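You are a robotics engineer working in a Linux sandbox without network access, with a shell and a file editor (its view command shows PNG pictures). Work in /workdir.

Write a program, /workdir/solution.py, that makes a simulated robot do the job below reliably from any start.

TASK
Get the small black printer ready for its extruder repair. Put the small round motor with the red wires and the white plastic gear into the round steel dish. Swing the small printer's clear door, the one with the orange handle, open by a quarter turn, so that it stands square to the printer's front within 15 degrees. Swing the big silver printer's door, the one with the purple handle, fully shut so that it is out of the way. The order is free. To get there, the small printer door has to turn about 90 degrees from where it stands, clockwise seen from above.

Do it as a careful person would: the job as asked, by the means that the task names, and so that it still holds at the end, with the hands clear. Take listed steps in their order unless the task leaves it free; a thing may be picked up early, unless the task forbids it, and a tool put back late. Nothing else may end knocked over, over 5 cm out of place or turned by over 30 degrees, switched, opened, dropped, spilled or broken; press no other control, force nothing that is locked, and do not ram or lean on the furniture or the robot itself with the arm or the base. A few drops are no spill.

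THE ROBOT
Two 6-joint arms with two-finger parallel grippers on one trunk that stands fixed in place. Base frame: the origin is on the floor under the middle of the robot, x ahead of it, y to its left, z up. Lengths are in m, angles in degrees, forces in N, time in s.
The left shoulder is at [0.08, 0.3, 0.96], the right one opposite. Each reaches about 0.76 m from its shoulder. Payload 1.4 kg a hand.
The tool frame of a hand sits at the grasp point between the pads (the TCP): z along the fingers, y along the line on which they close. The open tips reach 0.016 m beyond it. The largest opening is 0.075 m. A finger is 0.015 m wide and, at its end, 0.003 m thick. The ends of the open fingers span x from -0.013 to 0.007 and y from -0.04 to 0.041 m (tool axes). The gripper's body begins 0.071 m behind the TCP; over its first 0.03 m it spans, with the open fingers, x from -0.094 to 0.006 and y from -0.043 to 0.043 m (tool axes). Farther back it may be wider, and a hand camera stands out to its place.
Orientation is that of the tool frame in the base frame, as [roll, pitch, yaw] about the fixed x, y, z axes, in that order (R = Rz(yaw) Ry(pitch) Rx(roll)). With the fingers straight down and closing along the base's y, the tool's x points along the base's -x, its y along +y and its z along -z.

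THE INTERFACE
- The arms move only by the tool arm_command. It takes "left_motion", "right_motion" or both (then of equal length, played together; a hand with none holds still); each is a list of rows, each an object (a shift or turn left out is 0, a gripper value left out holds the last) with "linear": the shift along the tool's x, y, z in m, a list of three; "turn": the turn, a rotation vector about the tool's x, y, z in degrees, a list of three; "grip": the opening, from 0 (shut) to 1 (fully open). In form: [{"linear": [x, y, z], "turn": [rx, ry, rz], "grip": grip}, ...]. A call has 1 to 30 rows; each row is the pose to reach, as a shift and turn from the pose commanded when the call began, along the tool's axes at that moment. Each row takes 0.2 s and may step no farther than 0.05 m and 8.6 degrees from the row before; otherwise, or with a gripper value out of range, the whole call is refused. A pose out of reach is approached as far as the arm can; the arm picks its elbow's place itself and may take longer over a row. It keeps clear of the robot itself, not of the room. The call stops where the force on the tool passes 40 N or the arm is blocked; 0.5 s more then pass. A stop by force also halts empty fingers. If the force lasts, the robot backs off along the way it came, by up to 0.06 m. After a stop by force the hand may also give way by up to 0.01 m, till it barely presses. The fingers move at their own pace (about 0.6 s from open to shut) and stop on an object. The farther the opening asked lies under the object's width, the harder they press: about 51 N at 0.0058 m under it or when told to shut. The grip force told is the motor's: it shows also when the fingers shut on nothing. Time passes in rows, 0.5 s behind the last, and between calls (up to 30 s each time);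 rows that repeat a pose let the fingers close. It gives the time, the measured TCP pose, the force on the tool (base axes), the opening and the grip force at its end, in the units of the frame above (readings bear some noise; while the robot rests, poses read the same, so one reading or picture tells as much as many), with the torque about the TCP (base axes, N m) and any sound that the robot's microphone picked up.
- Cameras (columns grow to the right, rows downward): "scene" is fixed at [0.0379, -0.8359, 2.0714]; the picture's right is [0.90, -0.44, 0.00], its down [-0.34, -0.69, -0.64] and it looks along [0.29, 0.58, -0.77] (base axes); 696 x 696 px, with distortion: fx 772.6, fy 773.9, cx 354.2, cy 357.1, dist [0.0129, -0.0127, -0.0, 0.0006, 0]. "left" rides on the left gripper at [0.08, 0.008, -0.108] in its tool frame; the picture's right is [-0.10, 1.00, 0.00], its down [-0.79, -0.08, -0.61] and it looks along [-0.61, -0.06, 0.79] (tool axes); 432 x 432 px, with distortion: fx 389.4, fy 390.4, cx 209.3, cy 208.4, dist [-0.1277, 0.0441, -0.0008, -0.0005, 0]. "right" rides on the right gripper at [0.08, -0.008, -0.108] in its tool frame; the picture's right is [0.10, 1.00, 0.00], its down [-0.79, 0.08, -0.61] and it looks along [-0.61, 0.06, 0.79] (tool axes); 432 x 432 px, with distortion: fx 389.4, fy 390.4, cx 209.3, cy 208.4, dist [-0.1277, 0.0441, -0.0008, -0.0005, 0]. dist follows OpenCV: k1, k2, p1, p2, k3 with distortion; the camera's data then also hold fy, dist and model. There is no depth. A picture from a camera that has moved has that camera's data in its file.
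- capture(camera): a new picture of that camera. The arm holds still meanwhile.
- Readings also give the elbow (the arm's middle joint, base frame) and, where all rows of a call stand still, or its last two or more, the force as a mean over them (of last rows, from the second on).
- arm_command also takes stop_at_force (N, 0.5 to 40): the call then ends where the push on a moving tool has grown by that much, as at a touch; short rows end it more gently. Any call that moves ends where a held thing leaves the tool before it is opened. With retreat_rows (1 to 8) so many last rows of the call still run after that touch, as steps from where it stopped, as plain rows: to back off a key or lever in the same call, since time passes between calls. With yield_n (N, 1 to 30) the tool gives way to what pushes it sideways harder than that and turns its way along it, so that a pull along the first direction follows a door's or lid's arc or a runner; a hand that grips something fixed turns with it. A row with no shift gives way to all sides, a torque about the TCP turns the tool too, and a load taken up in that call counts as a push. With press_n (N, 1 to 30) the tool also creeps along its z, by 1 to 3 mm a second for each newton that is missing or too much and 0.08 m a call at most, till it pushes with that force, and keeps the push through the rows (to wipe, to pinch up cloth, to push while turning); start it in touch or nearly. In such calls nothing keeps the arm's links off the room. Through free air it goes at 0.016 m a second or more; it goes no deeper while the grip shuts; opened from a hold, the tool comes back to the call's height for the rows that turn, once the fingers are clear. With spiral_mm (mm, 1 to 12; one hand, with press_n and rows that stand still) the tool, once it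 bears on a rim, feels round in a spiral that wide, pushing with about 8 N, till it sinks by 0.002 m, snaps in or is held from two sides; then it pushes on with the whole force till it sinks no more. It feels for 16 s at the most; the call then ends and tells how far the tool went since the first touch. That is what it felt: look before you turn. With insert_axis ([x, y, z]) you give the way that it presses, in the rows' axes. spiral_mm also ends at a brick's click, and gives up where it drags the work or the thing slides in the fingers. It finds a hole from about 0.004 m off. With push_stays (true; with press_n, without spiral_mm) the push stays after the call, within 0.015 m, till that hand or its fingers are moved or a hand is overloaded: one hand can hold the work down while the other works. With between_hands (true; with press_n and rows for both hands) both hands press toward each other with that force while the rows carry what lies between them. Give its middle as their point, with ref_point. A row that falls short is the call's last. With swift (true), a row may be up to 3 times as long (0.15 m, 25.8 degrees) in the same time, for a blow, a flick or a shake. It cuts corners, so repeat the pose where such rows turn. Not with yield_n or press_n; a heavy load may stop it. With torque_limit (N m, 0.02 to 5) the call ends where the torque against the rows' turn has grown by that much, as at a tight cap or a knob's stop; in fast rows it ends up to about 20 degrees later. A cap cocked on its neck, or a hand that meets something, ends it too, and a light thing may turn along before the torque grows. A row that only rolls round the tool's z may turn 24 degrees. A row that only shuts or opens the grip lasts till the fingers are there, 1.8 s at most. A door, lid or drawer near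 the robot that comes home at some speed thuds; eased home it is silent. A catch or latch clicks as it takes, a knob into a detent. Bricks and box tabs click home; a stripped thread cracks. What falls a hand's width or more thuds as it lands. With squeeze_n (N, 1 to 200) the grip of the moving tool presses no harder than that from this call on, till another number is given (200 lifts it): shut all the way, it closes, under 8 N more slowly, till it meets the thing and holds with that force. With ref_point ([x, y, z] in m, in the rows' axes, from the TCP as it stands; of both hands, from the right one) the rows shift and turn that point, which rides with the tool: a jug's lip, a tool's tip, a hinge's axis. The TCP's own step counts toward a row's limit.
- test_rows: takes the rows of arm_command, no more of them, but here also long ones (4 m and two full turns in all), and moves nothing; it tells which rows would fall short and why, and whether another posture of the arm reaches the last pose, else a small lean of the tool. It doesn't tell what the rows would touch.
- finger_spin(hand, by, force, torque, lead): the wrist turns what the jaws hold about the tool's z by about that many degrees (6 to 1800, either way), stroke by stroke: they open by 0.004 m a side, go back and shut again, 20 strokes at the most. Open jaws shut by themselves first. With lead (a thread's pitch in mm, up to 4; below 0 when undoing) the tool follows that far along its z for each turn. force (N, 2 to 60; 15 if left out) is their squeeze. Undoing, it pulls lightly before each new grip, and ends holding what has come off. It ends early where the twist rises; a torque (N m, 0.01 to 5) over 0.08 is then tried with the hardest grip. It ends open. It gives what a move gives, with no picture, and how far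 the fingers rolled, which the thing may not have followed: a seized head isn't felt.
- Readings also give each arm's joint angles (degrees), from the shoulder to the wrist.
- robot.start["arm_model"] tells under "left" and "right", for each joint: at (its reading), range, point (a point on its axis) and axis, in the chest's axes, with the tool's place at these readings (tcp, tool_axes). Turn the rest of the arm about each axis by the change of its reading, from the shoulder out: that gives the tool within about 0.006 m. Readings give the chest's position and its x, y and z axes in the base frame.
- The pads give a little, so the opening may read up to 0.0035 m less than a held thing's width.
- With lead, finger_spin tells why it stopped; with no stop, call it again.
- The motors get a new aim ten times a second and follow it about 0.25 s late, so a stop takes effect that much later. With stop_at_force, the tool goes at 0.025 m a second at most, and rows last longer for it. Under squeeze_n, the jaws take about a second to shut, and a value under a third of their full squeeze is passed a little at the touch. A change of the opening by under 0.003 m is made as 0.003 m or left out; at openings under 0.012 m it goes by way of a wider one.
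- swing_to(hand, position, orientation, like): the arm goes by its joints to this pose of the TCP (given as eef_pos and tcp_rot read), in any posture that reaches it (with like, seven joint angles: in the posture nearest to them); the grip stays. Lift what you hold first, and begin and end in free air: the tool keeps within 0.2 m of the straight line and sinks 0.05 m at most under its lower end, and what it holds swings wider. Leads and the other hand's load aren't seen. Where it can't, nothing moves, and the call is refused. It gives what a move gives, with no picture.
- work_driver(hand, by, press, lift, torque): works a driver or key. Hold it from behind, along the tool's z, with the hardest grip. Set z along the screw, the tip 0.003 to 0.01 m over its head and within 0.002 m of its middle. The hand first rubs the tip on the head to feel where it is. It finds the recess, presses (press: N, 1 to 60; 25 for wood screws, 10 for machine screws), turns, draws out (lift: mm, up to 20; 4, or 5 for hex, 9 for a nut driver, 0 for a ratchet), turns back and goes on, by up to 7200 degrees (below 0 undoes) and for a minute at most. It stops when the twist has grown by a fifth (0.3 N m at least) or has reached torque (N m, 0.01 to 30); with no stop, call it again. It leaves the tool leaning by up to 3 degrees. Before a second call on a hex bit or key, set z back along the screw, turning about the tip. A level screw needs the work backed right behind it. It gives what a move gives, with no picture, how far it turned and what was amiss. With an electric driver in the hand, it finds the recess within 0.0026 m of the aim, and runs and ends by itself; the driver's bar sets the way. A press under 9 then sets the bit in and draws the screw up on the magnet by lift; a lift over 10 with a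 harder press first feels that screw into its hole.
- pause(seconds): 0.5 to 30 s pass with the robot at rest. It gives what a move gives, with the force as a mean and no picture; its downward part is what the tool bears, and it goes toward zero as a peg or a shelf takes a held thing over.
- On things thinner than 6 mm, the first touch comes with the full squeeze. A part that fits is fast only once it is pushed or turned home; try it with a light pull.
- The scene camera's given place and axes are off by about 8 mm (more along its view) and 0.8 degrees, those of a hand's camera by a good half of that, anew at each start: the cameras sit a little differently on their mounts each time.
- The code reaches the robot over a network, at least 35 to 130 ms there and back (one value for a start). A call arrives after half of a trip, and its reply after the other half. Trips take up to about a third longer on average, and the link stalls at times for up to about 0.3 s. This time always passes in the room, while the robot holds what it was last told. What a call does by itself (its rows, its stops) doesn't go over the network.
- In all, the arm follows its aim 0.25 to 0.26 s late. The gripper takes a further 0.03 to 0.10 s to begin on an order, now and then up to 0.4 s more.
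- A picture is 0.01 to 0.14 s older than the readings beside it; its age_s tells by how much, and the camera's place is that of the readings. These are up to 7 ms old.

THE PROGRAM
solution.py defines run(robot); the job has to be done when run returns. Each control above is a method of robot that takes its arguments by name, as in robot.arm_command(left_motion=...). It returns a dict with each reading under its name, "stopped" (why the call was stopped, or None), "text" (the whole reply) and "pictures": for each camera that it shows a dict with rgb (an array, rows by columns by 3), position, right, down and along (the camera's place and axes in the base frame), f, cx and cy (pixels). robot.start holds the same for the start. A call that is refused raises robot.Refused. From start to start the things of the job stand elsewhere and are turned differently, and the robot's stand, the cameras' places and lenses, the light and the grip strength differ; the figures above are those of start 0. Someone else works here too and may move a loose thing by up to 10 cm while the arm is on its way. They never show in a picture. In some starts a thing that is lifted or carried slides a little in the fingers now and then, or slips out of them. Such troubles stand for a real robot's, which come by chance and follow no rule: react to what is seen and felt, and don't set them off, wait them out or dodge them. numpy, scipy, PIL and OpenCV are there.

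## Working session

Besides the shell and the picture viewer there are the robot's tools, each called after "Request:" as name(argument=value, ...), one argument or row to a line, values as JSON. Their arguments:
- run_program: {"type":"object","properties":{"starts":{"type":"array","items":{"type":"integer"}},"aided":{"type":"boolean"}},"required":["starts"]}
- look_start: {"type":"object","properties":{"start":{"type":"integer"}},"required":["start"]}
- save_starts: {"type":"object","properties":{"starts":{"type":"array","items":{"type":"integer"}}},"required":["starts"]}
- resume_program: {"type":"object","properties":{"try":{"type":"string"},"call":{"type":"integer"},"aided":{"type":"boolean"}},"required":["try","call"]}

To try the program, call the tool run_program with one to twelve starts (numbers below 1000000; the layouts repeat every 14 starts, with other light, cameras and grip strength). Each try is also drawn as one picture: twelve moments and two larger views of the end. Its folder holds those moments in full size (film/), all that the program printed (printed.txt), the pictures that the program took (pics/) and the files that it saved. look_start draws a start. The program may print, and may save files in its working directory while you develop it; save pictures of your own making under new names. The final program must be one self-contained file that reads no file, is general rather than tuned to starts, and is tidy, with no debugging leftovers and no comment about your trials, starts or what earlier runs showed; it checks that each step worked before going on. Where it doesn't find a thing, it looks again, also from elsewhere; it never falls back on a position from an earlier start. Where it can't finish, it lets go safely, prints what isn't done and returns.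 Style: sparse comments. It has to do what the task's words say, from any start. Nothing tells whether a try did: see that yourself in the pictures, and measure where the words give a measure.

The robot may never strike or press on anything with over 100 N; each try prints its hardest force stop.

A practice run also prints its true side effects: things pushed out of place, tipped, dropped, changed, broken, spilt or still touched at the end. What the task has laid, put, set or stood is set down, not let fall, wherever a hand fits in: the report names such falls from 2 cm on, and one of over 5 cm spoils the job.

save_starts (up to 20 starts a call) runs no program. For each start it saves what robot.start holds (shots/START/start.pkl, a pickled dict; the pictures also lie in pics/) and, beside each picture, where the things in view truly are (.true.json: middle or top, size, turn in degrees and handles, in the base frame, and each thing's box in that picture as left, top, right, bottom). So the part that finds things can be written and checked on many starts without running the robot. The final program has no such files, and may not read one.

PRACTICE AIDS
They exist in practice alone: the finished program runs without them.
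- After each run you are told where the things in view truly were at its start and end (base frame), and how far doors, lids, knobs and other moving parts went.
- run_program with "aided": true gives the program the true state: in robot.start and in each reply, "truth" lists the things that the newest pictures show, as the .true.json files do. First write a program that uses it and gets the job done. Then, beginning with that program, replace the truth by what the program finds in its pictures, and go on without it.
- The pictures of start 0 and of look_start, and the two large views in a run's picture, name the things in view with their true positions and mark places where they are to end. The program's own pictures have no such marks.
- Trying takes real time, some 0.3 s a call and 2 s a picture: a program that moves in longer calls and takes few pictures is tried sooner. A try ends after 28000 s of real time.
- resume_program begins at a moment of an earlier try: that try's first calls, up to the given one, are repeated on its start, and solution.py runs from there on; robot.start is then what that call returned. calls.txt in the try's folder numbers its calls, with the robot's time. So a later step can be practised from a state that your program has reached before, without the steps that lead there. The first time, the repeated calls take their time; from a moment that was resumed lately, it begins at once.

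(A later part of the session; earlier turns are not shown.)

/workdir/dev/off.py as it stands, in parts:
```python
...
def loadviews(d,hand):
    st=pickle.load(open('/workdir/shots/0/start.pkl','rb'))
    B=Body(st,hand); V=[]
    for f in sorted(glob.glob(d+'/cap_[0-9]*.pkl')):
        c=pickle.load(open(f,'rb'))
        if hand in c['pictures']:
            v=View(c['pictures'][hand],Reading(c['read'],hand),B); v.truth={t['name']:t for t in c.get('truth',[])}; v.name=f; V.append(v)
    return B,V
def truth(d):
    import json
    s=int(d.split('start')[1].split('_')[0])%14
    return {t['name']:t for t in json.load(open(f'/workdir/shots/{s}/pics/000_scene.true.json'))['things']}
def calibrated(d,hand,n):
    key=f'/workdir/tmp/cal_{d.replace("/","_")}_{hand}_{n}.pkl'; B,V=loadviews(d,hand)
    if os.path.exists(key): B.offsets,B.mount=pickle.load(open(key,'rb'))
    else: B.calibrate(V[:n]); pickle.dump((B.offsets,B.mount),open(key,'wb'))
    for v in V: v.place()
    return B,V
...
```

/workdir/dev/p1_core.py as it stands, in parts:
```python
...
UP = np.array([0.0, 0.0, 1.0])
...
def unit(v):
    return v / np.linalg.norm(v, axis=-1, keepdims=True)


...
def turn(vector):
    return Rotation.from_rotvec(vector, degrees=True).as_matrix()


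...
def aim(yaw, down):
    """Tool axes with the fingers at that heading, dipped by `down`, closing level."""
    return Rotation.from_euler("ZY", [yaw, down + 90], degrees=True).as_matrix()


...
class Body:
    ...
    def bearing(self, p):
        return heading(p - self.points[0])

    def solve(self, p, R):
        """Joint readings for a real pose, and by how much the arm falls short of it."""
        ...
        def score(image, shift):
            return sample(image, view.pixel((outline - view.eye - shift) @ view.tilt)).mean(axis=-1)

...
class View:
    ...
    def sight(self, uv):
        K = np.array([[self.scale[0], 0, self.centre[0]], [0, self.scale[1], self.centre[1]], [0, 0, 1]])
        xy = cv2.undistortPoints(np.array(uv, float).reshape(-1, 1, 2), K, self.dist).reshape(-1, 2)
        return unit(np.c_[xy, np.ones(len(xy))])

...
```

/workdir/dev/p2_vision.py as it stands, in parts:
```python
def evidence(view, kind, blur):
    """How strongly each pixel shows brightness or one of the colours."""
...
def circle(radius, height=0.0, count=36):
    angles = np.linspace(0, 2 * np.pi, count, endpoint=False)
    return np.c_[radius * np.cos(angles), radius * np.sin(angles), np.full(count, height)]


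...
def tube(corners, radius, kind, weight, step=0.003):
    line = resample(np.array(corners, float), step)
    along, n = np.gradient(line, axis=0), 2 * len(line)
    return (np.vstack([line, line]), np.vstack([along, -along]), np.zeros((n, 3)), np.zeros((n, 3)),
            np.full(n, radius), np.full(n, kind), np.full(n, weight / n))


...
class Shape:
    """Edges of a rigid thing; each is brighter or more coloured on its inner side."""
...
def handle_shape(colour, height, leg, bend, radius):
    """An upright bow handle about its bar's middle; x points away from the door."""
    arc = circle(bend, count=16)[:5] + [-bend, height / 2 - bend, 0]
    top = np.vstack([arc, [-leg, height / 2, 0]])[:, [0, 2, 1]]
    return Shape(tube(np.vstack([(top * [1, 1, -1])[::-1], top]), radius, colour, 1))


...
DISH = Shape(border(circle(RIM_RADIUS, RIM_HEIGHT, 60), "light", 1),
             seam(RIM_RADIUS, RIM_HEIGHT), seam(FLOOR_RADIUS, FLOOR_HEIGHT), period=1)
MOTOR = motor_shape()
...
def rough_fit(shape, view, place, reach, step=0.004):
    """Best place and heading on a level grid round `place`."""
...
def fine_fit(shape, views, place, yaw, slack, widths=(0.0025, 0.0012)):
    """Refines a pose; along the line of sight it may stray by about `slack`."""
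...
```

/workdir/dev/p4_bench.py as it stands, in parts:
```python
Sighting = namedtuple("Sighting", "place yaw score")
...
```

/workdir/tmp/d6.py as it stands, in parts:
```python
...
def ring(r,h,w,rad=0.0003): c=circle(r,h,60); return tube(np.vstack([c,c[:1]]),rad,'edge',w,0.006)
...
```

View /workdir/tmp/a.png

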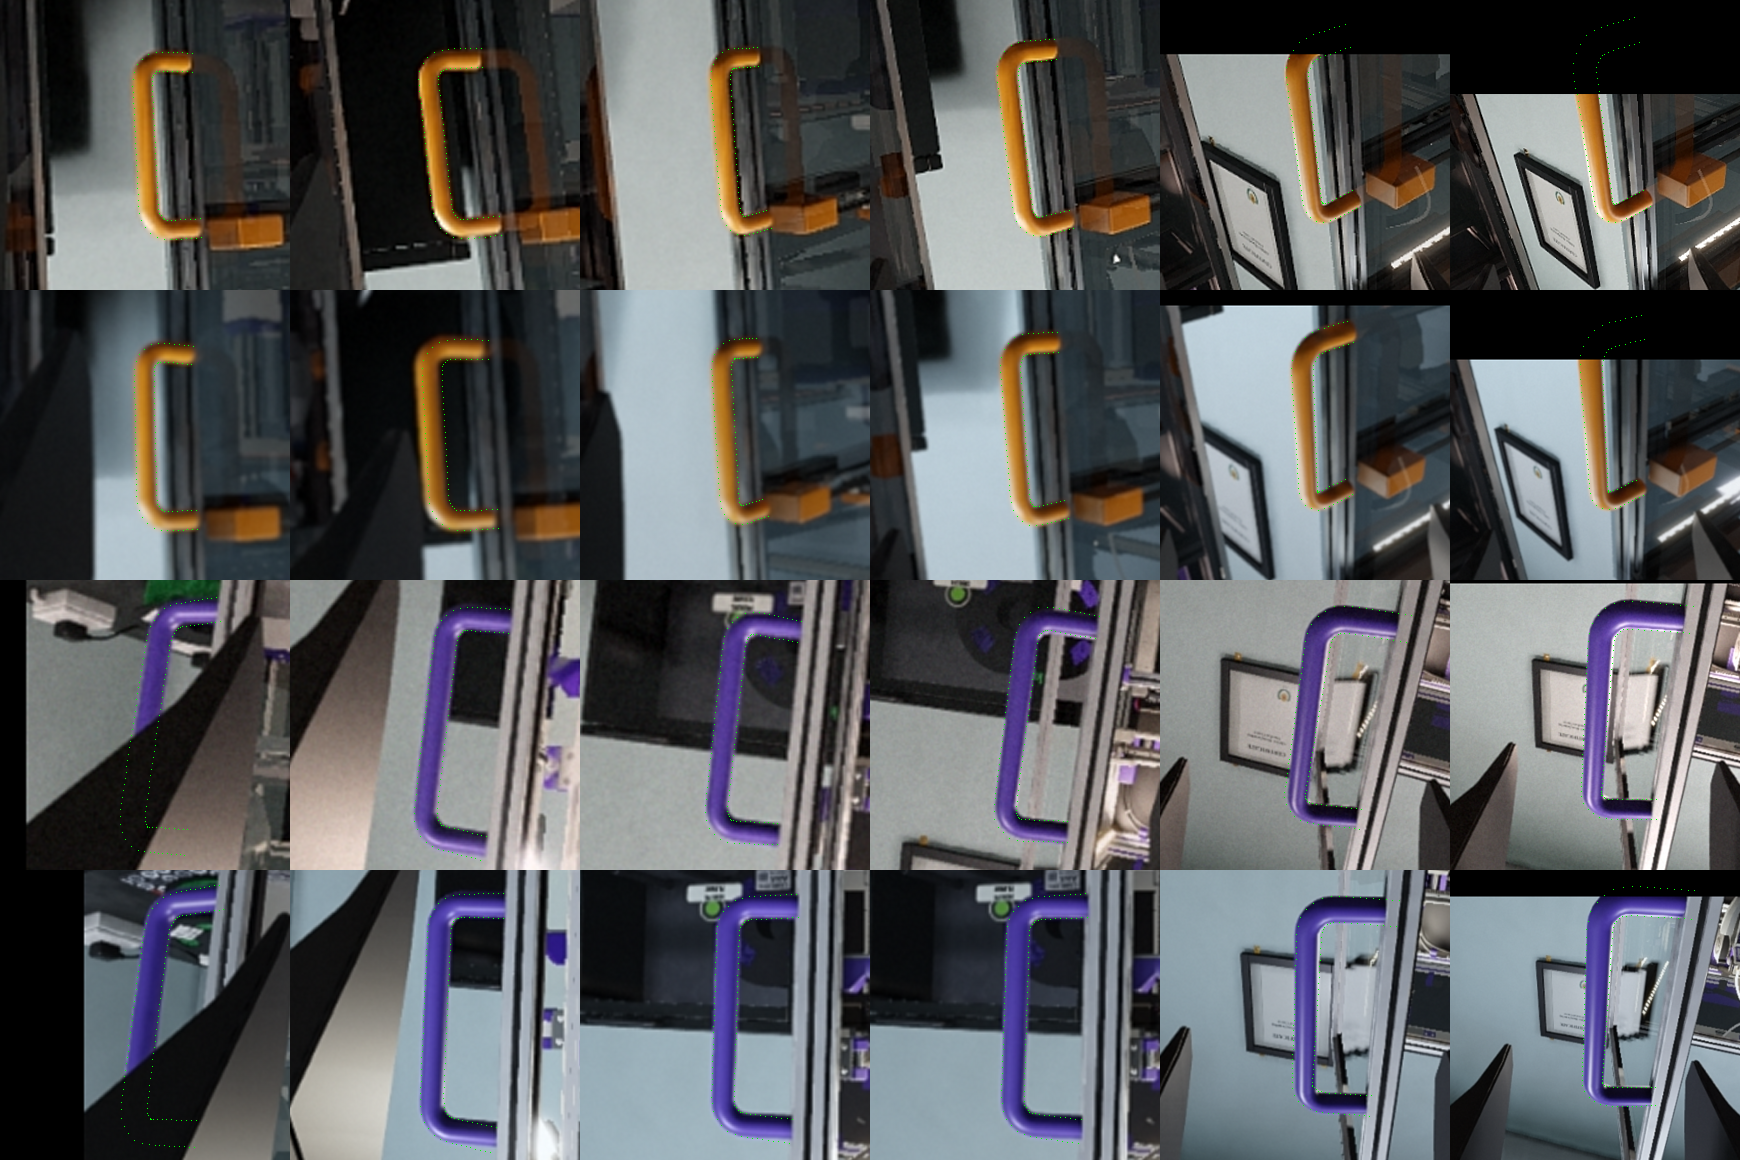

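```bash
cd /workdir && cat > dev/p5_doors.py <<'E'


# hinge: its place from the handle's bar, in the handle's axes; slant: the tool's heading against the door, at most.
Door = namedtuple("Door", "name shape colour facings hinge slant opening looks")

SMALL_DOOR = Door("small printer's door", handle_shape("orange", 0.088, 0.027, 0.013, 0.005), "orange",
                  (-165, -135, -105), np.array([-0.025, -0.213, 0]), -10, 0.03,
                  [((0.42, 0.26, 1.02), 5, 45), ((0.48, 0.18, 0.98), 15, 30), ((0.45, 0.35, 1.05), -8, 40),
                   ((0.40, 0.20, 1.00), -10, 35), ((0.40, 0.30, 1.00), 25, 35)])
BIG_DOOR = Door("big printer's door", handle_shape("purple", 0.11, 0.03, 0.013, 0.0058), "purple",
                (-135, -100, -65, -30), np.array([-0.062, 0.318, 0]), -45, 0.038,
                [((0.30, -0.33, 0.98), 10, 50), ((0.28, -0.42, 1.08), 10, 50), ((0.28, -0.52, 1.00), 15, 42),
                 ((0.26, -0.62, 1.04), 18, 40), ((0.26, -0.55, 1.00), -10, 40), ((0.30, -0.25, 1.00), 20, 40)])


def search_handle(door, view):
    """Tries the handle's bar on every pixel of its colour, at a range of distances."""
    coloured = (evidence(view, door.colour, 1) * view.clear)[::3, ::3] > 0.7
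    uv = np.argwhere(coloured)[:, ::-1] * 3
    if not len(uv):
        return None
    rays = view.sight(uv[::len(uv) // 1000 + 1]) @ view.R.T
    rough = []
    for far in np.geomspace(0.16, 0.65, 22):
        middle = view.c + far * view.R[:, 2]
        for yaw in door.facings:
            scores = door.shape.score(view, middle, yaw, 0.004, view.c + far * rays - middle)
            rough.append((scores.max(), view.c + far * rays[scores.argmax()], yaw))
    rough.sort(key=lambda fit: -fit[0])
    found = [Sighting(*fine_fit(door.shape, [view], place, yaw, 0.05)) for _, place, yaw in rough[:4]]
    best = max(found, key=lambda s: s.score)
    return best if best.score > 0.62 else None


def refit_handle(door, view, near):
    ray = unit(near.place - view.c)
    side = unit(np.cross(ray, UP))
    shifts = np.mgrid[-30:31:3, -30:31:3, -20:21:10].reshape(3, -1).T / 1000 @ [side, np.cross(ray, side), ray]
    place = near.place + shifts[door.shape.score(view, near.place, near.yaw, 0.003, shifts).argmax()]
    seen = Sighting(*fine_fit(door.shape, [view], place, near.yaw, 0.03))
    return seen if seen.score > 0.5 else None
E
cat > tmp/h3.py <<'E'
exec(open('/workdir/dev/off.py').read())
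for hand,name,door,ks,n in (('left','small printer door',SMALL_DOOR,(9,10,11,12,13,14,15,16),6),('right','big printer door',BIG_DOOR,(0,1,2,3,4,5,6),4)):
    for s in (11,7,12,9):
        d=f'runs/005_start{s}'; B,V=calibrated(d,hand,n); h=np.array(truth(d)[name]['handles'][0]); t0=time.time()
        R=[search_handle(door,V[k]) for k in ks]
        print(s,hand,*[f'{(r.place-h)*1000} {r.yaw:.0f} {r.score:.2f}|' if r else '-|' for r in R],round(time.time()-t0))
B,V=loadviews('runs/005_start7','left')
for h in ([0.803,0.13,1.013],[0.803,0.201,1.013],[0.732,0.201,1.013]):
    h=np.array(h); b=B.bearing(h)
    for dn in (5,0,-5,-10,-15): print(h*1000,dn,[f'{e*1000:.0f}/{q[2]:.0f}' for o in (0,5,10,15,20) for q,e in [B.solve(h-0.003*aim(b+o,dn)[:,2],aim(b+o,dn))]])
B,V=loadviews('runs/005_start7','right')
for h in ([0.566,-0.59,1.043],[0.495,-0.52,1.043],[0.566,-0.449,1.043]):
    h=np.array(h); print(h*1000,[f'{y}:'+'/'.join(f'{B.solve(h-k*aim(y,0)[:,2]-UP*dz,aim(y,0))[1]*1000:.0f}' for k,dz in ((0,0),(0.1,0.05))) for y in (20,25,30,35,40)])
def gear_edges(dip):
    R=turn([0,90+dip,0]); ring=circle(0.0113,count=24)@R.T
    return Shape(tube(np.vstack([ring,ring[:1]]),0.0015,'edge',2),tube(np.outer([0.008,0.0245],R[:,2]),0.003,'edge',1))
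GE=gear_edges(22)
for d,ks,c in (('runs/007_start10',(9,10,14,15),[0.355,0.21,0.749]),('runs/007_start8',(33,37,38),[0.312,0.233,0.751])):
    B,V=calibrated(d,'left',6)
    for k in ks:
        v=V[k]; p,y,s=fine_fit(DISH,[v],*rough_fit(DISH,v,np.array(c),0.02)[:2],0.008)
        m=fine_fit(MOTOR,[v],*rough_fit(MOTOR,v,p+UP*0.011,0.032)[:2],0.004); g=fine_fit(GE,[v],*rough_fit(GE,v,p+UP*0.0227,0.036,0.003)[:2],0.004)
        print(d,k,round(s,2),'motor',(m[0]-p)*1000,round(m[1]),round(m[2],2),'gear',(g[0]-p)*1000,round(g[1]),round(g[2],2))
E
python3 tmp/h3.py
```

```text
11 left -| [ 7.6 -3.8 -2.2] -137 0.92| [1.1 1.2 0.3] -141 0.65| [ 7.  -4.3 -2. ] -135 0.89| [12.1 -4.3 -0.7] -136 0.92| [11.4 -2.8 -4.7] -133 0.81| [40.8 -8.4 16.5] -133 0.79| -| 8
7 left -| -| [100.2  23.2  -7.8] -168 0.63| [-5.7  1.  -3.9] -124 0.84| [-5.2  1.7 -2.8] -129 0.92| [-4.5  1.1 -2.9] -130 0.84| [-4.9  0.6 -2.2] -133 0.84| -| 8
12 left -| [ 2.9 -5.4 -2.6] -123 0.91| [-3.2 -5.4 -3.2] -137 0.81| [ 6.7 -5.1 -3.4] -126 0.86| [ 4.9 -5.9 -2.3] -125 0.88| [ 3.2 -4.3 -2.4] -132 0.77| [ 4.4 -8.2 -2.7] -135 0.71| -| 7
9 left -| [ 1.1 -2.7 -5.9] -141 0.92| [10.6 -0.5 -6.3] -115 0.62| [ 3.9 -4.3 -6.4] -132 0.93| [ 7.7 -1.9 -6.7] -127 0.91| [ 9.2 -2.1 -8.1] -131 0.84| [23.2 -4.1  3.2] -132 0.80| -| 9
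11 right -| [  48.1  404.2 -145.4] -143 0.68| [ 1.5  4.  -6.2] -96 0.85| [ 1.9  1.9 -5.4] -114 0.83| [ 4.1  3.  -4.1] -88 0.86| [11.9  7.7  8.2] -60 0.88| [13.4  6.3 -0.6] -65 0.94| 13
7 right -| -| -| [-5.9 -3.9 -4.2] -104 0.71| [ 3.2 -0.2 -3.4] -92 0.88| [15.2  2.8 18.2] -54 0.71| [15.5 -0.5  1.3] -61 0.91| 12
12 right -| [ 6.  -7.5 -1.8] -61 0.81| [18.  -6.1 -1.9] -24 0.87| [-12.  -17.5  -2.2] -100 0.86| [-1.4 -9.9 -1.6] -78 0.88| [ 5.3 -6.8 -1.5] -66 0.91| [ 4.3 -7.3 -1.4] -66 0.90| 12
9 right -| [13.7 -3.4 -5.9] -66 0.73| [-8.1  1.   1.3] -73 0.85| [-8.5 -0.5  2. ] -73 0.86| [-7.6  0.1  2. ] -71 0.85| [ 2.4 -2.3  5.8] -58 0.86| [-3.9  0.2  1.7] -64 0.92| 11
[ 803.  130. 1013.] 5 ['1/14', '2/14', '4/14', '7/14', '11/14']
[ 803.  130. 1013.] 0 ['0/34', '0/33', '0/29', '0/20', '4/14']
[ 803.  130. 1013.] -5 ['0/41', '0/40', '0/38', '0/33', '0/22']
[ 803.  130. 1013.] -10 ['0/44', '0/44', '0/41', '0/37', '0/29']
[ 803.  130. 1013.] -15 ['0/45', '0/45', '0/42', '0/38', '0/30']
[ 803.  201. 1013.] 5 ['0/38', '0/37', '0/34', '0/28', '1/14']
[ 803.  201. 1013.] 0 ['0/46', '0/45', '0/43', '0/40', '0/33']
[ 803.  201. 1013.] -5 ['0/51', '0/50', '0/49', '0/45', '0/40']
[ 803.  201. 1013.] -10 ['0/54', '0/53', '0/51', '0/48', '0/44']
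[ 803.  201. 1013.] -15 ['0/54', '0/54', '0/52', '0/49', '0/44']
[ 732.  201. 1013.] 5 ['0/78', '0/78', '0/77', '0/75', '0/73']
[ 732.  201. 1013.] 0 ['0/82', '0/82', '0/81', '0/79', '0/77']
[ 732.  201. 1013.] -5 ['0/85', '0/85', '0/84', '0/82', '0/80']
[ 732.  201. 1013.] -10 ['0/87', '0/86', '0/85', '0/84', '0/81']
[ 732.  201. 1013.] -15 ['0/87', '0/87', '0/86', '0/84', '0/82']
[ 566. -590. 1043.] ['20:0/0', '25:0/0', '30:0/3', '35:0/16', '40:1/28']
[ 495. -520. 1043.] ['20:0/0', '25:0/0', '30:0/12', '35:0/17', '40:2/29']
[ 566. -449. 1043.] ['20:0/0', '25:0/0', '30:0/0', '35:0/0', '40:0/2']
runs/007_start10 9 0.67 motor [-6.4 12.4 12.3] 142 0.51 gear [36.4 19.6 20.2] -157 0.59
runs/007_start10 10 0.65 motor [-6.5 12.5 12.3] 142 0.51 gear [ 12.2 -31.7  23.4] 106 0.43
runs/007_start10 14 0.51 motor [ 22.3 -11.6   9.5] -111 0.29 gear [-24.3 -32.8  22.8] 57 0.6
runs/007_start10 15 0.65 motor [-7.9 13.7 13.4] 142 0.53 gear [27.4 30.9 20.1] -135 0.52
runs/007_start8 33 0.68 motor [  3.4 -15.9  10.4] 10 0.21 gear [ 15.  -25.3  22.1] 135 0.41
runs/007_start8 37 0.66 motor [20.7 -0.5 12. ] -78 0.2 gear [-8.6  7.2 24.4] 108 0.59
runs/007_start8 38 0.68 motor [  3.9 -15.4  10.6] 12 0.21 gear [ 14.4 -25.5  22.7] 134 0.44
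```

```bash
cd /workdir; ls; ls dev; wc -l dev/*.py
```

```text
__pycache__
dev
pics
runs
shots
solution.py
start0
tmp
ba.py
base.py
cam.py
debug.py
fing.py
kin.py
mk.sh
mont.py
off.py
p1_core.py
p2_vision.py
p3_arm.py
p4_bench.py
p5_doors.py
show.sh
t1.py
t2.py
t3.py
t4.py
t5.py
t6.py
   83 dev/ba.py
   42 dev/base.py
   18 dev/cam.py
   34 dev/debug.py
   54 dev/fing.py
   32 dev/kin.py
   13 dev/mont.py
   31 dev/off.py
  254 dev/p1_core.py
  154 dev/p2_vision.py
   62 dev/p3_arm.py
  256 dev/p4_bench.py
   41 dev/p5_doors.py
   13 dev/t1.py
   33 dev/t2.py
   40 dev/t3.py
   37 dev/t4.py
   26 dev/t5.py
   14 dev/t6.py
 1237 total
```

```bash
cd /workdir; cat dev/p1_core.py dev/p2_vision.py
```

```text
from collections import namedtuple

import cv2
import numpy as np
from scipy.ndimage import gaussian_filter, map_coordinates
from scipy.optimize import least_squares, minimize
from scipy.spatial.transform import Rotation

UP = np.array([0.0, 0.0, 1.0])
JOINTS = [0, 1, 3, 4, 5, 6]
FULL_GAP = 0.075
TIP = 0.0165
# Edges of one shut finger in the tool frame: its inner face, then its outer side.
FINGER_FACE = np.array([[11.5, 0, -62], [4.7, 0, 15.5], [-7.3, 0, 18.2], [-39.5, 0, -27.2]]) / 1000
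FINGER_BACK = np.array([[7.7, 0.8, 11.8], [7.7, 6.3, -15.5], [7.7, 15.7, -37.6]]) / 1000


def unit(v):
    return v / np.linalg.norm(v, axis=-1, keepdims=True)


def spin(degrees):
    return Rotation.from_euler("z", degrees, degrees=True).as_matrix()


def turn(vector):
    return Rotation.from_rotvec(vector, degrees=True).as_matrix()


def heading(v):
    return np.degrees(np.arctan2(v[1], v[0]))


def wrap(degrees):
    return (degrees + 180) % 360 - 180


def aim(yaw, down):
    """Tool axes with the fingers at that heading, dipped by `down`, closing level."""
    return Rotation.from_euler("ZY", [yaw, down + 90], degrees=True).as_matrix()


def resample(corners, step):
    along = np.r_[0, np.cumsum(np.linalg.norm(np.diff(corners, axis=0), axis=1))]
    at = np.linspace(0, along[-1], int(np.ceil(along[-1] / step)) + 1)
    return np.stack([np.interp(at, along, c) for c in np.transpose(corners)], axis=1)


def sample(image, uv, outside=0.0):
    return map_coordinates(image, [uv[..., 1], uv[..., 0]], order=1, cval=outside)


def climb(score, start, steps, rounds=200):
    """Local maximum of score; steps give the scale of each parameter."""
    start, steps = np.array(start, float), np.array(steps, float)
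    simplex = np.vstack([np.zeros(len(start)), np.eye(len(start))])
    found = minimize(lambda x: -score(start + x * steps), simplex[0], method="Nelder-Mead",
                     options={"initial_simplex": simplex, "xatol": 0.03, "fatol": 1e-4, "maxfev": rounds})
    return start + found.x * steps, -found.fun


class Reading:
    def __init__(self, reply, hand):
        self.p = np.array(reply[hand + "_eef_pos"], float)
        self.R = Rotation.from_euler("xyz", reply[hand + "_tcp_rot"], degrees=True).as_matrix()
        self.q = np.array(reply[hand + "_joint angles"], float)[JOINTS]
        self.gap = reply[hand + "_finger_gap"]
        self.force = np.array(reply[hand + "_contact_force"], float)


class Body:
    """Geometry of one arm, with the joint and camera errors that its pictures reveal."""

    def __init__(self, start, hand):
        model = start["arm_model"][hand]
        axes, origin = np.array(start["chest axes"]).T, np.array(start["chest position"])
        self.rest = np.array(model["at"])[JOINTS]
        self.points = np.array(model["point"])[JOINTS] @ axes.T + origin
        self.axes = unit(np.array(model["axis"])[JOINTS] @ axes.T)
        self.limits = np.array(model["range"], float)[JOINTS].T
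        self.tcp, self.tool = axes @ model["tcp"] + origin, axes @ np.array(model["tool_axes"]).T
        self.offsets = np.zeros(6)
        self.mount = np.zeros(3)

    def chain(self, q):
        R, t = np.eye(3), np.zeros(3)
        for point, step in zip(self.points, turn(self.axes * (q - self.rest)[:, None])):
            R, t = R @ step, t + R @ (point - step @ point)
        return R, t

    def error(self, q, offsets=None):
        """Rigid motion from the pose that is read to the real one."""
        R0, t0 = self.chain(q)
        R1, t1 = self.chain(q + (self.offsets if offsets is None else offsets))
        return R1 @ R0.T, t1 - R1 @ R0.T @ t0

    def real(self, reading, offsets=None):
        R, t = self.error(reading.q, offsets)
        return R @ reading.p + t, R @ reading.R

    def bearing(self, p):
        return heading(p - self.points[0])

    def solve(self, p, R):
        """Joint readings for a real pose, and by how much the arm falls short of it."""
        def miss(q):
            A, t = self.chain(q + self.offsets)
            return np.r_[A @ self.tcp + t - p, 0.2 * Rotation.from_matrix(A @ self.tool @ R.T).as_rotvec()]

        guess = np.r_[self.bearing(p), 30, 90, 30, 90, 0]
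        fit = least_squares(miss, guess, bounds=self.limits + [[2], [-2]], x_scale=50, gtol=1e-9, max_nfev=30)
        return fit.x, np.linalg.norm(fit.fun)

    def as_read(self, p, R):
        A, t = self.error(self.solve(p, R)[0])
        return A.T @ (p - t), A.T @ R

    def calibrate(self, views):
        """Fits the errors and returns the room's points that the views share."""
        pairs = [(i, j, *match(views[i], views[j])) for i in range(len(views)) for j in range(i)]
        pairs = [p for p in pairs if len(p[2]) >= 10]
        self.fit_mount([v for v in views if v.reading.gap > FULL_GAP - 0.002])
        if pairs:
            self.fit_offsets(views, pairs)
        for view in views:
            view.place()
        return np.vstack([np.zeros((0, 3))] + [meet(views[i], views[j], a, b) for i, j, a, b in pairs])

    def fit_mount(self, views):
        """The fingers' outline is the only edge that stays put in all pictures."""
        edges = 0
        for view in views:
            grey = np.log(gaussian_filter(view.rgb.mean(axis=2), 0.7) + 10)
            edges = edges + np.sqrt(np.hypot(*np.gradient(grey)))
        half = np.vstack([resample(FINGER_FACE[1:], 0.0025), resample(FINGER_BACK, 0.002)])
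        half[:, 1] += FULL_GAP / 2
        outline, view = np.vstack([half, half * [1, -1, 1]]), views[0]

        def score(image, shift):
            return sample(image, view.pixel((outline - view.eye - shift) @ view.tilt)).mean(axis=-1)

        grid = np.mgrid[-15:16:1.5, -15:16:1.5, -18:19:1.5].reshape(3, -1).T / 1000
        ridges = gaussian_filter(edges, 2) - gaussian_filter(edges, 8)
        rough = grid[np.argmax(score(ridges, grid[:, None]))]
        edges = gaussian_filter(edges, 1)
        self.mount = climb(lambda shift: score(edges, shift), rough, [0.001] * 3)[0]

    def fit_offsets(self, views, pairs):
        """Joint offsets that make the sight lines to matched features meet."""
        first, second = (np.concatenate([np.full(len(p[2]), p[k]) for p in pairs]) for k in (0, 1))
        rays_a, rays_b = (np.vstack([p[k] for p in pairs]) for k in (2, 3))
        share = np.concatenate([np.full(len(p[2]), min(1, np.sqrt(40 / len(p[2])))) for p in pairs])
        spread = np.r_[0.4, 0.5, 0.7, 3, 3, 3, np.full(3 * len(views), 0.15)]

        def misses(x):
            poses = [self.real(v.reading, x[:6]) for v in views]
            eyes = np.array([p + R @ (v.eye + self.mount) for v, (p, R) in zip(views, poses)])
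            axes = turn(x[6:].reshape(-1, 3)) @ np.array([R @ v.tilt for v, (_, R) in zip(views, poses)])
            a = np.einsum("nij,nj->ni", axes[first], rays_a)
            b = np.einsum("nij,nj->ni", axes[second], rays_b)
            base = eyes[second] - eyes[first]
            across_a, across_b = np.cross(base, a), np.cross(base, b)
            return views[0].f * (across_a * b).sum(1) / np.sqrt((across_a ** 2 + across_b ** 2).sum(1))

        x = np.zeros(len(spread))
        for scale in (8, 4, 2, 1, 0.7, 0.7):
            weight = share / np.sqrt(1 + (misses(x) / scale) ** 2) / max(1, scale)
            x = least_squares(lambda x: np.r_[weight * misses(x), x / spread], x, max_nfev=3).x
        self.offsets = x[:6]


def match(a, b):
    """Sight lines, in each camera's axes, of the features that two views share."""
    (rays_a, marks_a), (rays_b, marks_b) = a.features(), b.features()
    none = np.zeros((0, 3)), np.zeros((0, 3))
    if min(len(rays_a), len(rays_b)) < 10 or np.linalg.norm(a.c - b.c) < 0.03:
        return none
    found = [(m.queryIdx, m.trainIdx) for m, n in cv2.BFMatcher().knnMatch(marks_a, marks_b, k=2)
             if m.distance < 0.75 * n.distance]
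    if len(found) < 10:
        return none
    rays_a, rays_b = rays_a[[i for i, _ in found]], rays_b[[j for _, j in found]]
    normal = unit(np.cross(b.c - a.c, rays_a @ a.R.T))
    keep = np.abs((normal * (rays_b @ b.R.T)).sum(1)) < 0.06
    rays_a, rays_b = rays_a[keep], rays_b[keep]
    if len(rays_a) < 10:
        return none
    inliers = cv2.findEssentialMat(rays_a[:, :2] / rays_a[:, 2:], rays_b[:, :2] / rays_b[:, 2:],
                                   np.eye(3), cv2.RANSAC, 0.999, 1 / a.f)[1]
    return none if inliers is None else (rays_a[inliers.ravel() > 0], rays_b[inliers.ravel() > 0])


def meet(a, b, rays_a, rays_b):
    rays_a, rays_b = rays_a @ a.R.T, rays_b @ b.R.T
    normal = np.cross(rays_a, rays_b)
    far = (np.cross(b.c - a.c, rays_b) * normal).sum(axis=1) / ((normal ** 2).sum(axis=1) + 1e-9)
    return (a.c + far[:, None] * rays_a)[np.linalg.norm(normal, axis=1) > 0.12]


class View:
    """A picture of a hand camera, placed in the base frame."""

    def __init__(self, picture, reading, body):
        self.rgb = np.asarray(picture["rgb"])[..., :3].astype(np.float32)
        self.reading, self.body, self.cache = reading, body, {}
        self.f = picture["f"]
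        self.scale = np.array([self.f, picture.get("fy", self.f)])
        self.centre = np.array([picture["cx"], picture["cy"]])
        self.dist = np.array(picture.get("dist", np.zeros(5)), float)
        axes = np.array([picture["right"], picture["down"], picture["along"]]).T
        self.tilt = Rotation.from_matrix(reading.R.T @ axes).as_matrix()
        self.eye = reading.R.T @ (np.array(picture["position"]) - reading.p)
        self.place()

    def place(self):
        p, R = self.body.real(self.reading)
        self.c, self.R = p + R @ (self.eye + self.body.mount), R @ self.tilt
        self.clear = self.free_of_hand()

    def pixel(self, points):
        k1, k2, p1, p2, k3 = self.dist
        xy = np.clip(points[..., :2] / np.maximum(points[..., 2:], 1e-3), -1.2, 1.2)
        x, y = xy[..., 0], xy[..., 1]
        r = x * x + y * y
        bend = np.stack([2 * p1 * x * y + p2 * (r + 2 * x * x), p1 * (r + 2 * y * y) + 2 * p2 * x * y], -1)
        return (xy * (1 + r * (k1 + r * (k2 + r * k3)))[..., None] + bend) * self.scale + self.centre

    def project(self, points):
        return self.pixel((points - self.c) @ self.R)

    def sight(self, uv):
        K = np.array([[self.scale[0], 0, self.centre[0]], [0, self.scale[1], self.centre[1]], [0, 0, 1]])
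        xy = cv2.undistortPoints(np.array(uv, float).reshape(-1, 1, 2), K, self.dist).reshape(-1, 2)
        return unit(np.c_[xy, np.ones(len(xy))])

    def free_of_hand(self):
        hand = np.zeros(self.rgb.shape[:2], np.uint8)
        finger = np.vstack([FINGER_FACE, FINGER_BACK, [[0.01, 0.032, -0.066], [-0.07, 0.03, -0.066]]])
        finger[:, 1] += self.reading.gap / 2
        palm = np.array([[x, y, -0.062] for x in (0.004, -0.09) for y in (-0.055, 0.055)])
        for part in (finger, finger * [1, -1, 1], palm):
            uv = self.pixel((part - self.eye - self.body.mount) @ self.tilt)
            cv2.fillConvexPoly(hand, cv2.convexHull(np.round(uv).astype(np.int32)), 1)
        return 1 - cv2.dilate(hand, np.ones((5, 5))).astype(np.float32)

    def features(self):
        if "features" not in self.cache:
            grey = (255 * (self.rgb.mean(axis=2) / 255) ** 0.6).astype(np.uint8)
            room = cv2.erode(self.clear, np.ones((11, 11))).astype(np.uint8)
            grey, room = (cv2.resize(a, None, fx=2, fy=2) for a in (grey, room))
            points, marks = cv2.SIFT_create(1500, contrastThreshold=0.015).detectAndCompute(grey, room)
            uv = np.array([p.pt for p in points]).reshape(-1, 2) / 2 - 0.375
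            self.cache["features"] = (self.sight(uv) if len(uv) else uv), marks
        return self.cache["features"]


def evidence(view, kind, blur):
    """How strongly each pixel shows brightness or one of the colours."""
    key = kind, round(2 * blur) / 2
    if kind not in view.cache:
        r, g, b = np.moveaxis(cv2.GaussianBlur(view.rgb, (0, 0), 0.5), 2, 0)
        if kind == "light":
            view.cache[kind] = np.sqrt((r + g + b) / 3 + 5) / 4
        elif kind == "edge":
            view.cache[kind] = 2 * np.tanh(6 * np.hypot(*np.gradient(evidence(view, "light", 0.5))))
        elif kind == "red":
            view.cache[kind] = np.clip(5 * (r - g - 0.5 * np.abs(g - b)) / (r + 25) - 0.3, 0, 1.5)
        elif kind == "blue":
            view.cache[kind] = np.clip(4 * np.minimum(b - r, 3 * (g - r)) / (b + 25) - 0.7, 0, 1.5)
        elif kind == "orange":
            view.cache[kind] = np.clip(3 * np.minimum(r - b, 3 * (r - g)) / (r + 25), 0, 1.5)
        else:
            view.cache[kind] = np.clip(4 * np.minimum(b - g, 6 * (r - g) + 0.3 * b) / (b + 25), 0, 1.5)
    if key not in view.cache:
        view.cache[key] = cv2.GaussianBlur(view.cache[kind], (0, 0), max(key[1], 0.3))
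    return view.cache[key]


def circle(radius, height=0.0, count=36):
    angles = np.linspace(0, 2 * np.pi, count, endpoint=False)
    return np.c_[radius * np.cos(angles), radius * np.sin(angles), np.full(count, height)]


def border(points, kind, weight, depth=(0, 0, 0)):
    """The closed edge of a plate; depth is half of the plate's thickness."""
    n = len(points)
    along = np.roll(points, -1, axis=0) - np.roll(points, 1, axis=0)
    return (points, along, points - points.mean(axis=0), np.tile(depth, (n, 1)),
            np.zeros(n), np.full(n, kind), np.full(n, weight / n))


def tube(corners, radius, kind, weight, step=0.003):
    line = resample(np.array(corners, float), step)
    along, n = np.gradient(line, axis=0), 2 * len(line)
    return (np.vstack([line, line]), np.vstack([along, -along]), np.zeros((n, 3)), np.zeros((n, 3)),
            np.full(n, radius), np.full(n, kind), np.full(n, weight / n))


def seam(radius, height):
    ring = circle(radius, height, 60)
    return tube(np.vstack([ring, ring[:1]]), 0.0003, "edge", 1, 0.006)


class Shape:
    """Edges of a rigid thing; each is brighter or more coloured on its inner side."""

    def __init__(self, *strands, period=360):
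        self.points, self.along, self.outward, self.depth, self.radius, self.kind, weight = (
            np.concatenate(column) for column in zip(*strands))
        self.weight, self.period = weight / weight.sum(), period
        self.kinds = {kind: self.kind == kind for kind in np.unique(self.kind)}

    def flanks(self, view, place, yaw, width):
        R = spin(yaw)
        normal = unit(np.cross(self.along, self.points + (place - view.c) @ R))
        out = (normal * self.outward).sum(axis=1)
        normal[out < 0] *= -1
        reach = self.radius + np.abs((normal * self.depth).sum(axis=1))
        inset = np.minimum(width, reach + np.abs(out))
        return [(self.points + normal * k[:, None]) @ R.T + place for k in (reach - inset, reach + width)]

    def score(self, view, place, yaw, width, shifts=np.zeros((1, 3))):
        """Mean contrast across the edges that are in view, for each shift of the place."""
        pixel = np.linalg.norm(place - view.c) / view.f
        width = max(width, 1.3 * pixel)
        inner, outer = (view.project(p + shifts[:, None]) for p in self.flanks(view, place, yaw, width))
        seen = sample(view.clear, inner) * sample(view.clear, outer) * self.weight
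        contrast = np.zeros(seen.shape)
        for kind, part in self.kinds.items():
            image = evidence(view, kind, 0.45 * width / pixel)
            contrast[:, part] = sample(image, inner[:, part]) - sample(image, outer[:, part])
        return (seen * np.tanh(1.5 * contrast)).sum(axis=1) / (0.7 * seen.sum(axis=1) + 0.3)


def gear_shape(dip):
    """The gear about its disc's middle, its shaft along x and dipping by so many degrees."""
    R = turn([0, 90 + dip, 0])
    disc = border(circle(GEAR_RADIUS) @ R.T, "light", 3, R[:, 2] * 0.0015)
    shaft = tube(np.outer([0.012, 0.0245], R[:, 2]), 0.0031, "light", 1)
    return Shape(disc, shaft, period=360 if dip > -90 else 1)


def motor_shape():
    ear = np.array([[23.4, 1.5], [20.4, 5.2], [9.4, 13.3], [4.2, 15.7], [0, 16.2]])
    half = np.vstack([ear, (ear * [-1, 1])[-2::-1]])
    flange = resample(np.c_[np.vstack([half, -half, half[:1]]), np.full(2 * len(half) + 1, 14)], 3)[:-1]
    plug = resample(np.array([[-47.8, 11, 5], [-35.2, 11, 5], [-35.2, 22.2, 5], [-47.8, 22.2, 5],
                              [-47.8, 11, 5]]), 3)[:-1]
    wires = [tube(wire, 0.0026, "red", len(wire) / 5) for wire in WIRES]
    return Shape(border(flange @ spin(20).T / 1000, "light", 3), border(plug / 1000, "light", 1), *wires)


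def handle_shape(colour, height, leg, bend, radius):
    """An upright bow handle about its bar's middle; x points away from the door."""
    arc = circle(bend, count=16)[:5] + [-bend, height / 2 - bend, 0]
    top = np.vstack([arc, [-leg, height / 2, 0]])[:, [0, 2, 1]]
    return Shape(tube(np.vstack([(top * [1, 1, -1])[::-1], top]), radius, colour, 1))


GEAR_RADIUS = 0.012
WIRES = [np.c_[wire, np.full(len(wire), 1.5)] / 1000 for wire in (
    [(-40, 10), (-36.6, 0.7), (-28.4, -9.5), (-20.2, -16.7), (-15.7, -18.3)],
    [(-20.2, -1.3), (-28.4, 10), (-34, 25.3)],
    [(13, 21.2), (12, 29.4), (7.9, 37.2), (-0.3, 42.1)])]
RIM_RADIUS, RIM_HEIGHT, FLOOR_RADIUS, FLOOR_HEIGHT = 0.0555, 0.031, 0.0468, 0.009
DISH = Shape(border(circle(RIM_RADIUS, RIM_HEIGHT, 60), "light", 1),
             seam(RIM_RADIUS, RIM_HEIGHT), seam(FLOOR_RADIUS, FLOOR_HEIGHT), period=1)
MOTOR = motor_shape()
GEAR = gear_shape(22)
STICK = Shape(tube([[0, 0, 0.05], [0, 0, 0.093]], 0.0125, "blue", 2),
              tube([[0, 0, 0.005], [0, 0, 0.035]], 0.012, "light", 1), period=1)


def rough_fit(shape, view, place, reach, step=0.004):
    """Best place and heading on a level grid round `place`."""
    ticks = np.arange(-reach, reach + step / 2, step)
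    shifts = np.stack(np.meshgrid(ticks, ticks, [0.0]), -1).reshape(-1, 3)
    yaws = np.arange(0, shape.period, 15)
    scores = np.array([shape.score(view, place, yaw, 0.8 * step, shifts) for yaw in yaws])
    i, j = np.unravel_index(scores.argmax(), scores.shape)
    return place + shifts[j], yaws[i], scores[i, j]


def fine_fit(shape, views, place, yaw, slack, widths=(0.0025, 0.0012)):
    """Refines a pose; along the line of sight it may stray by about `slack`."""
    ray = unit(place - views[-1].c)
    side = unit(np.cross(ray, UP + [0.01, 0, 0]))
    axes, x = np.array([side, np.cross(ray, side), ray]), np.array([0, 0, 0, yaw], float)
    for width in widths:
        def score(x):
            fit = np.mean([shape.score(v, place, x[3], width, x[None, :3] @ axes)[0] for v in views])
            return fit - 0.01 * (x[2] / slack) ** 2
        x, value = climb(score, x, [width, width, min(slack, 4 * width), 2500 * width], 150)
    return place + x[:3] @ axes, wrap(x[3]), value


def blobs(view, kind, radius, level, count):
    """Places on a level plane where the picture shows a patch of about that radius."""
    step = radius / 5
    ticks = np.arange(-0.45, 0.45, step)
    plane = np.stack(np.meshgrid(view.c[0] + ticks, view.c[1] + ticks, [level]), -1)[:, :, 0]
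    uv = view.project(plane)
    seen = sample(view.clear, uv) * ((plane - view.c) @ view.R[:, 2] > 0.05)
    shown = sample(evidence(view, kind, 1), uv) * seen
    inner, outer = (gaussian_filter(shown, s) / (gaussian_filter(seen, s) + 0.01) for s in (3, 6))
    patch = (inner - outer) * (gaussian_filter(seen, 3) > 0.3)
    peaks = (patch == cv2.dilate(patch, np.ones((7, 7)))) & (patch > 0)
    return plane[peaks][np.argsort(-patch[peaks])[:count]]
```

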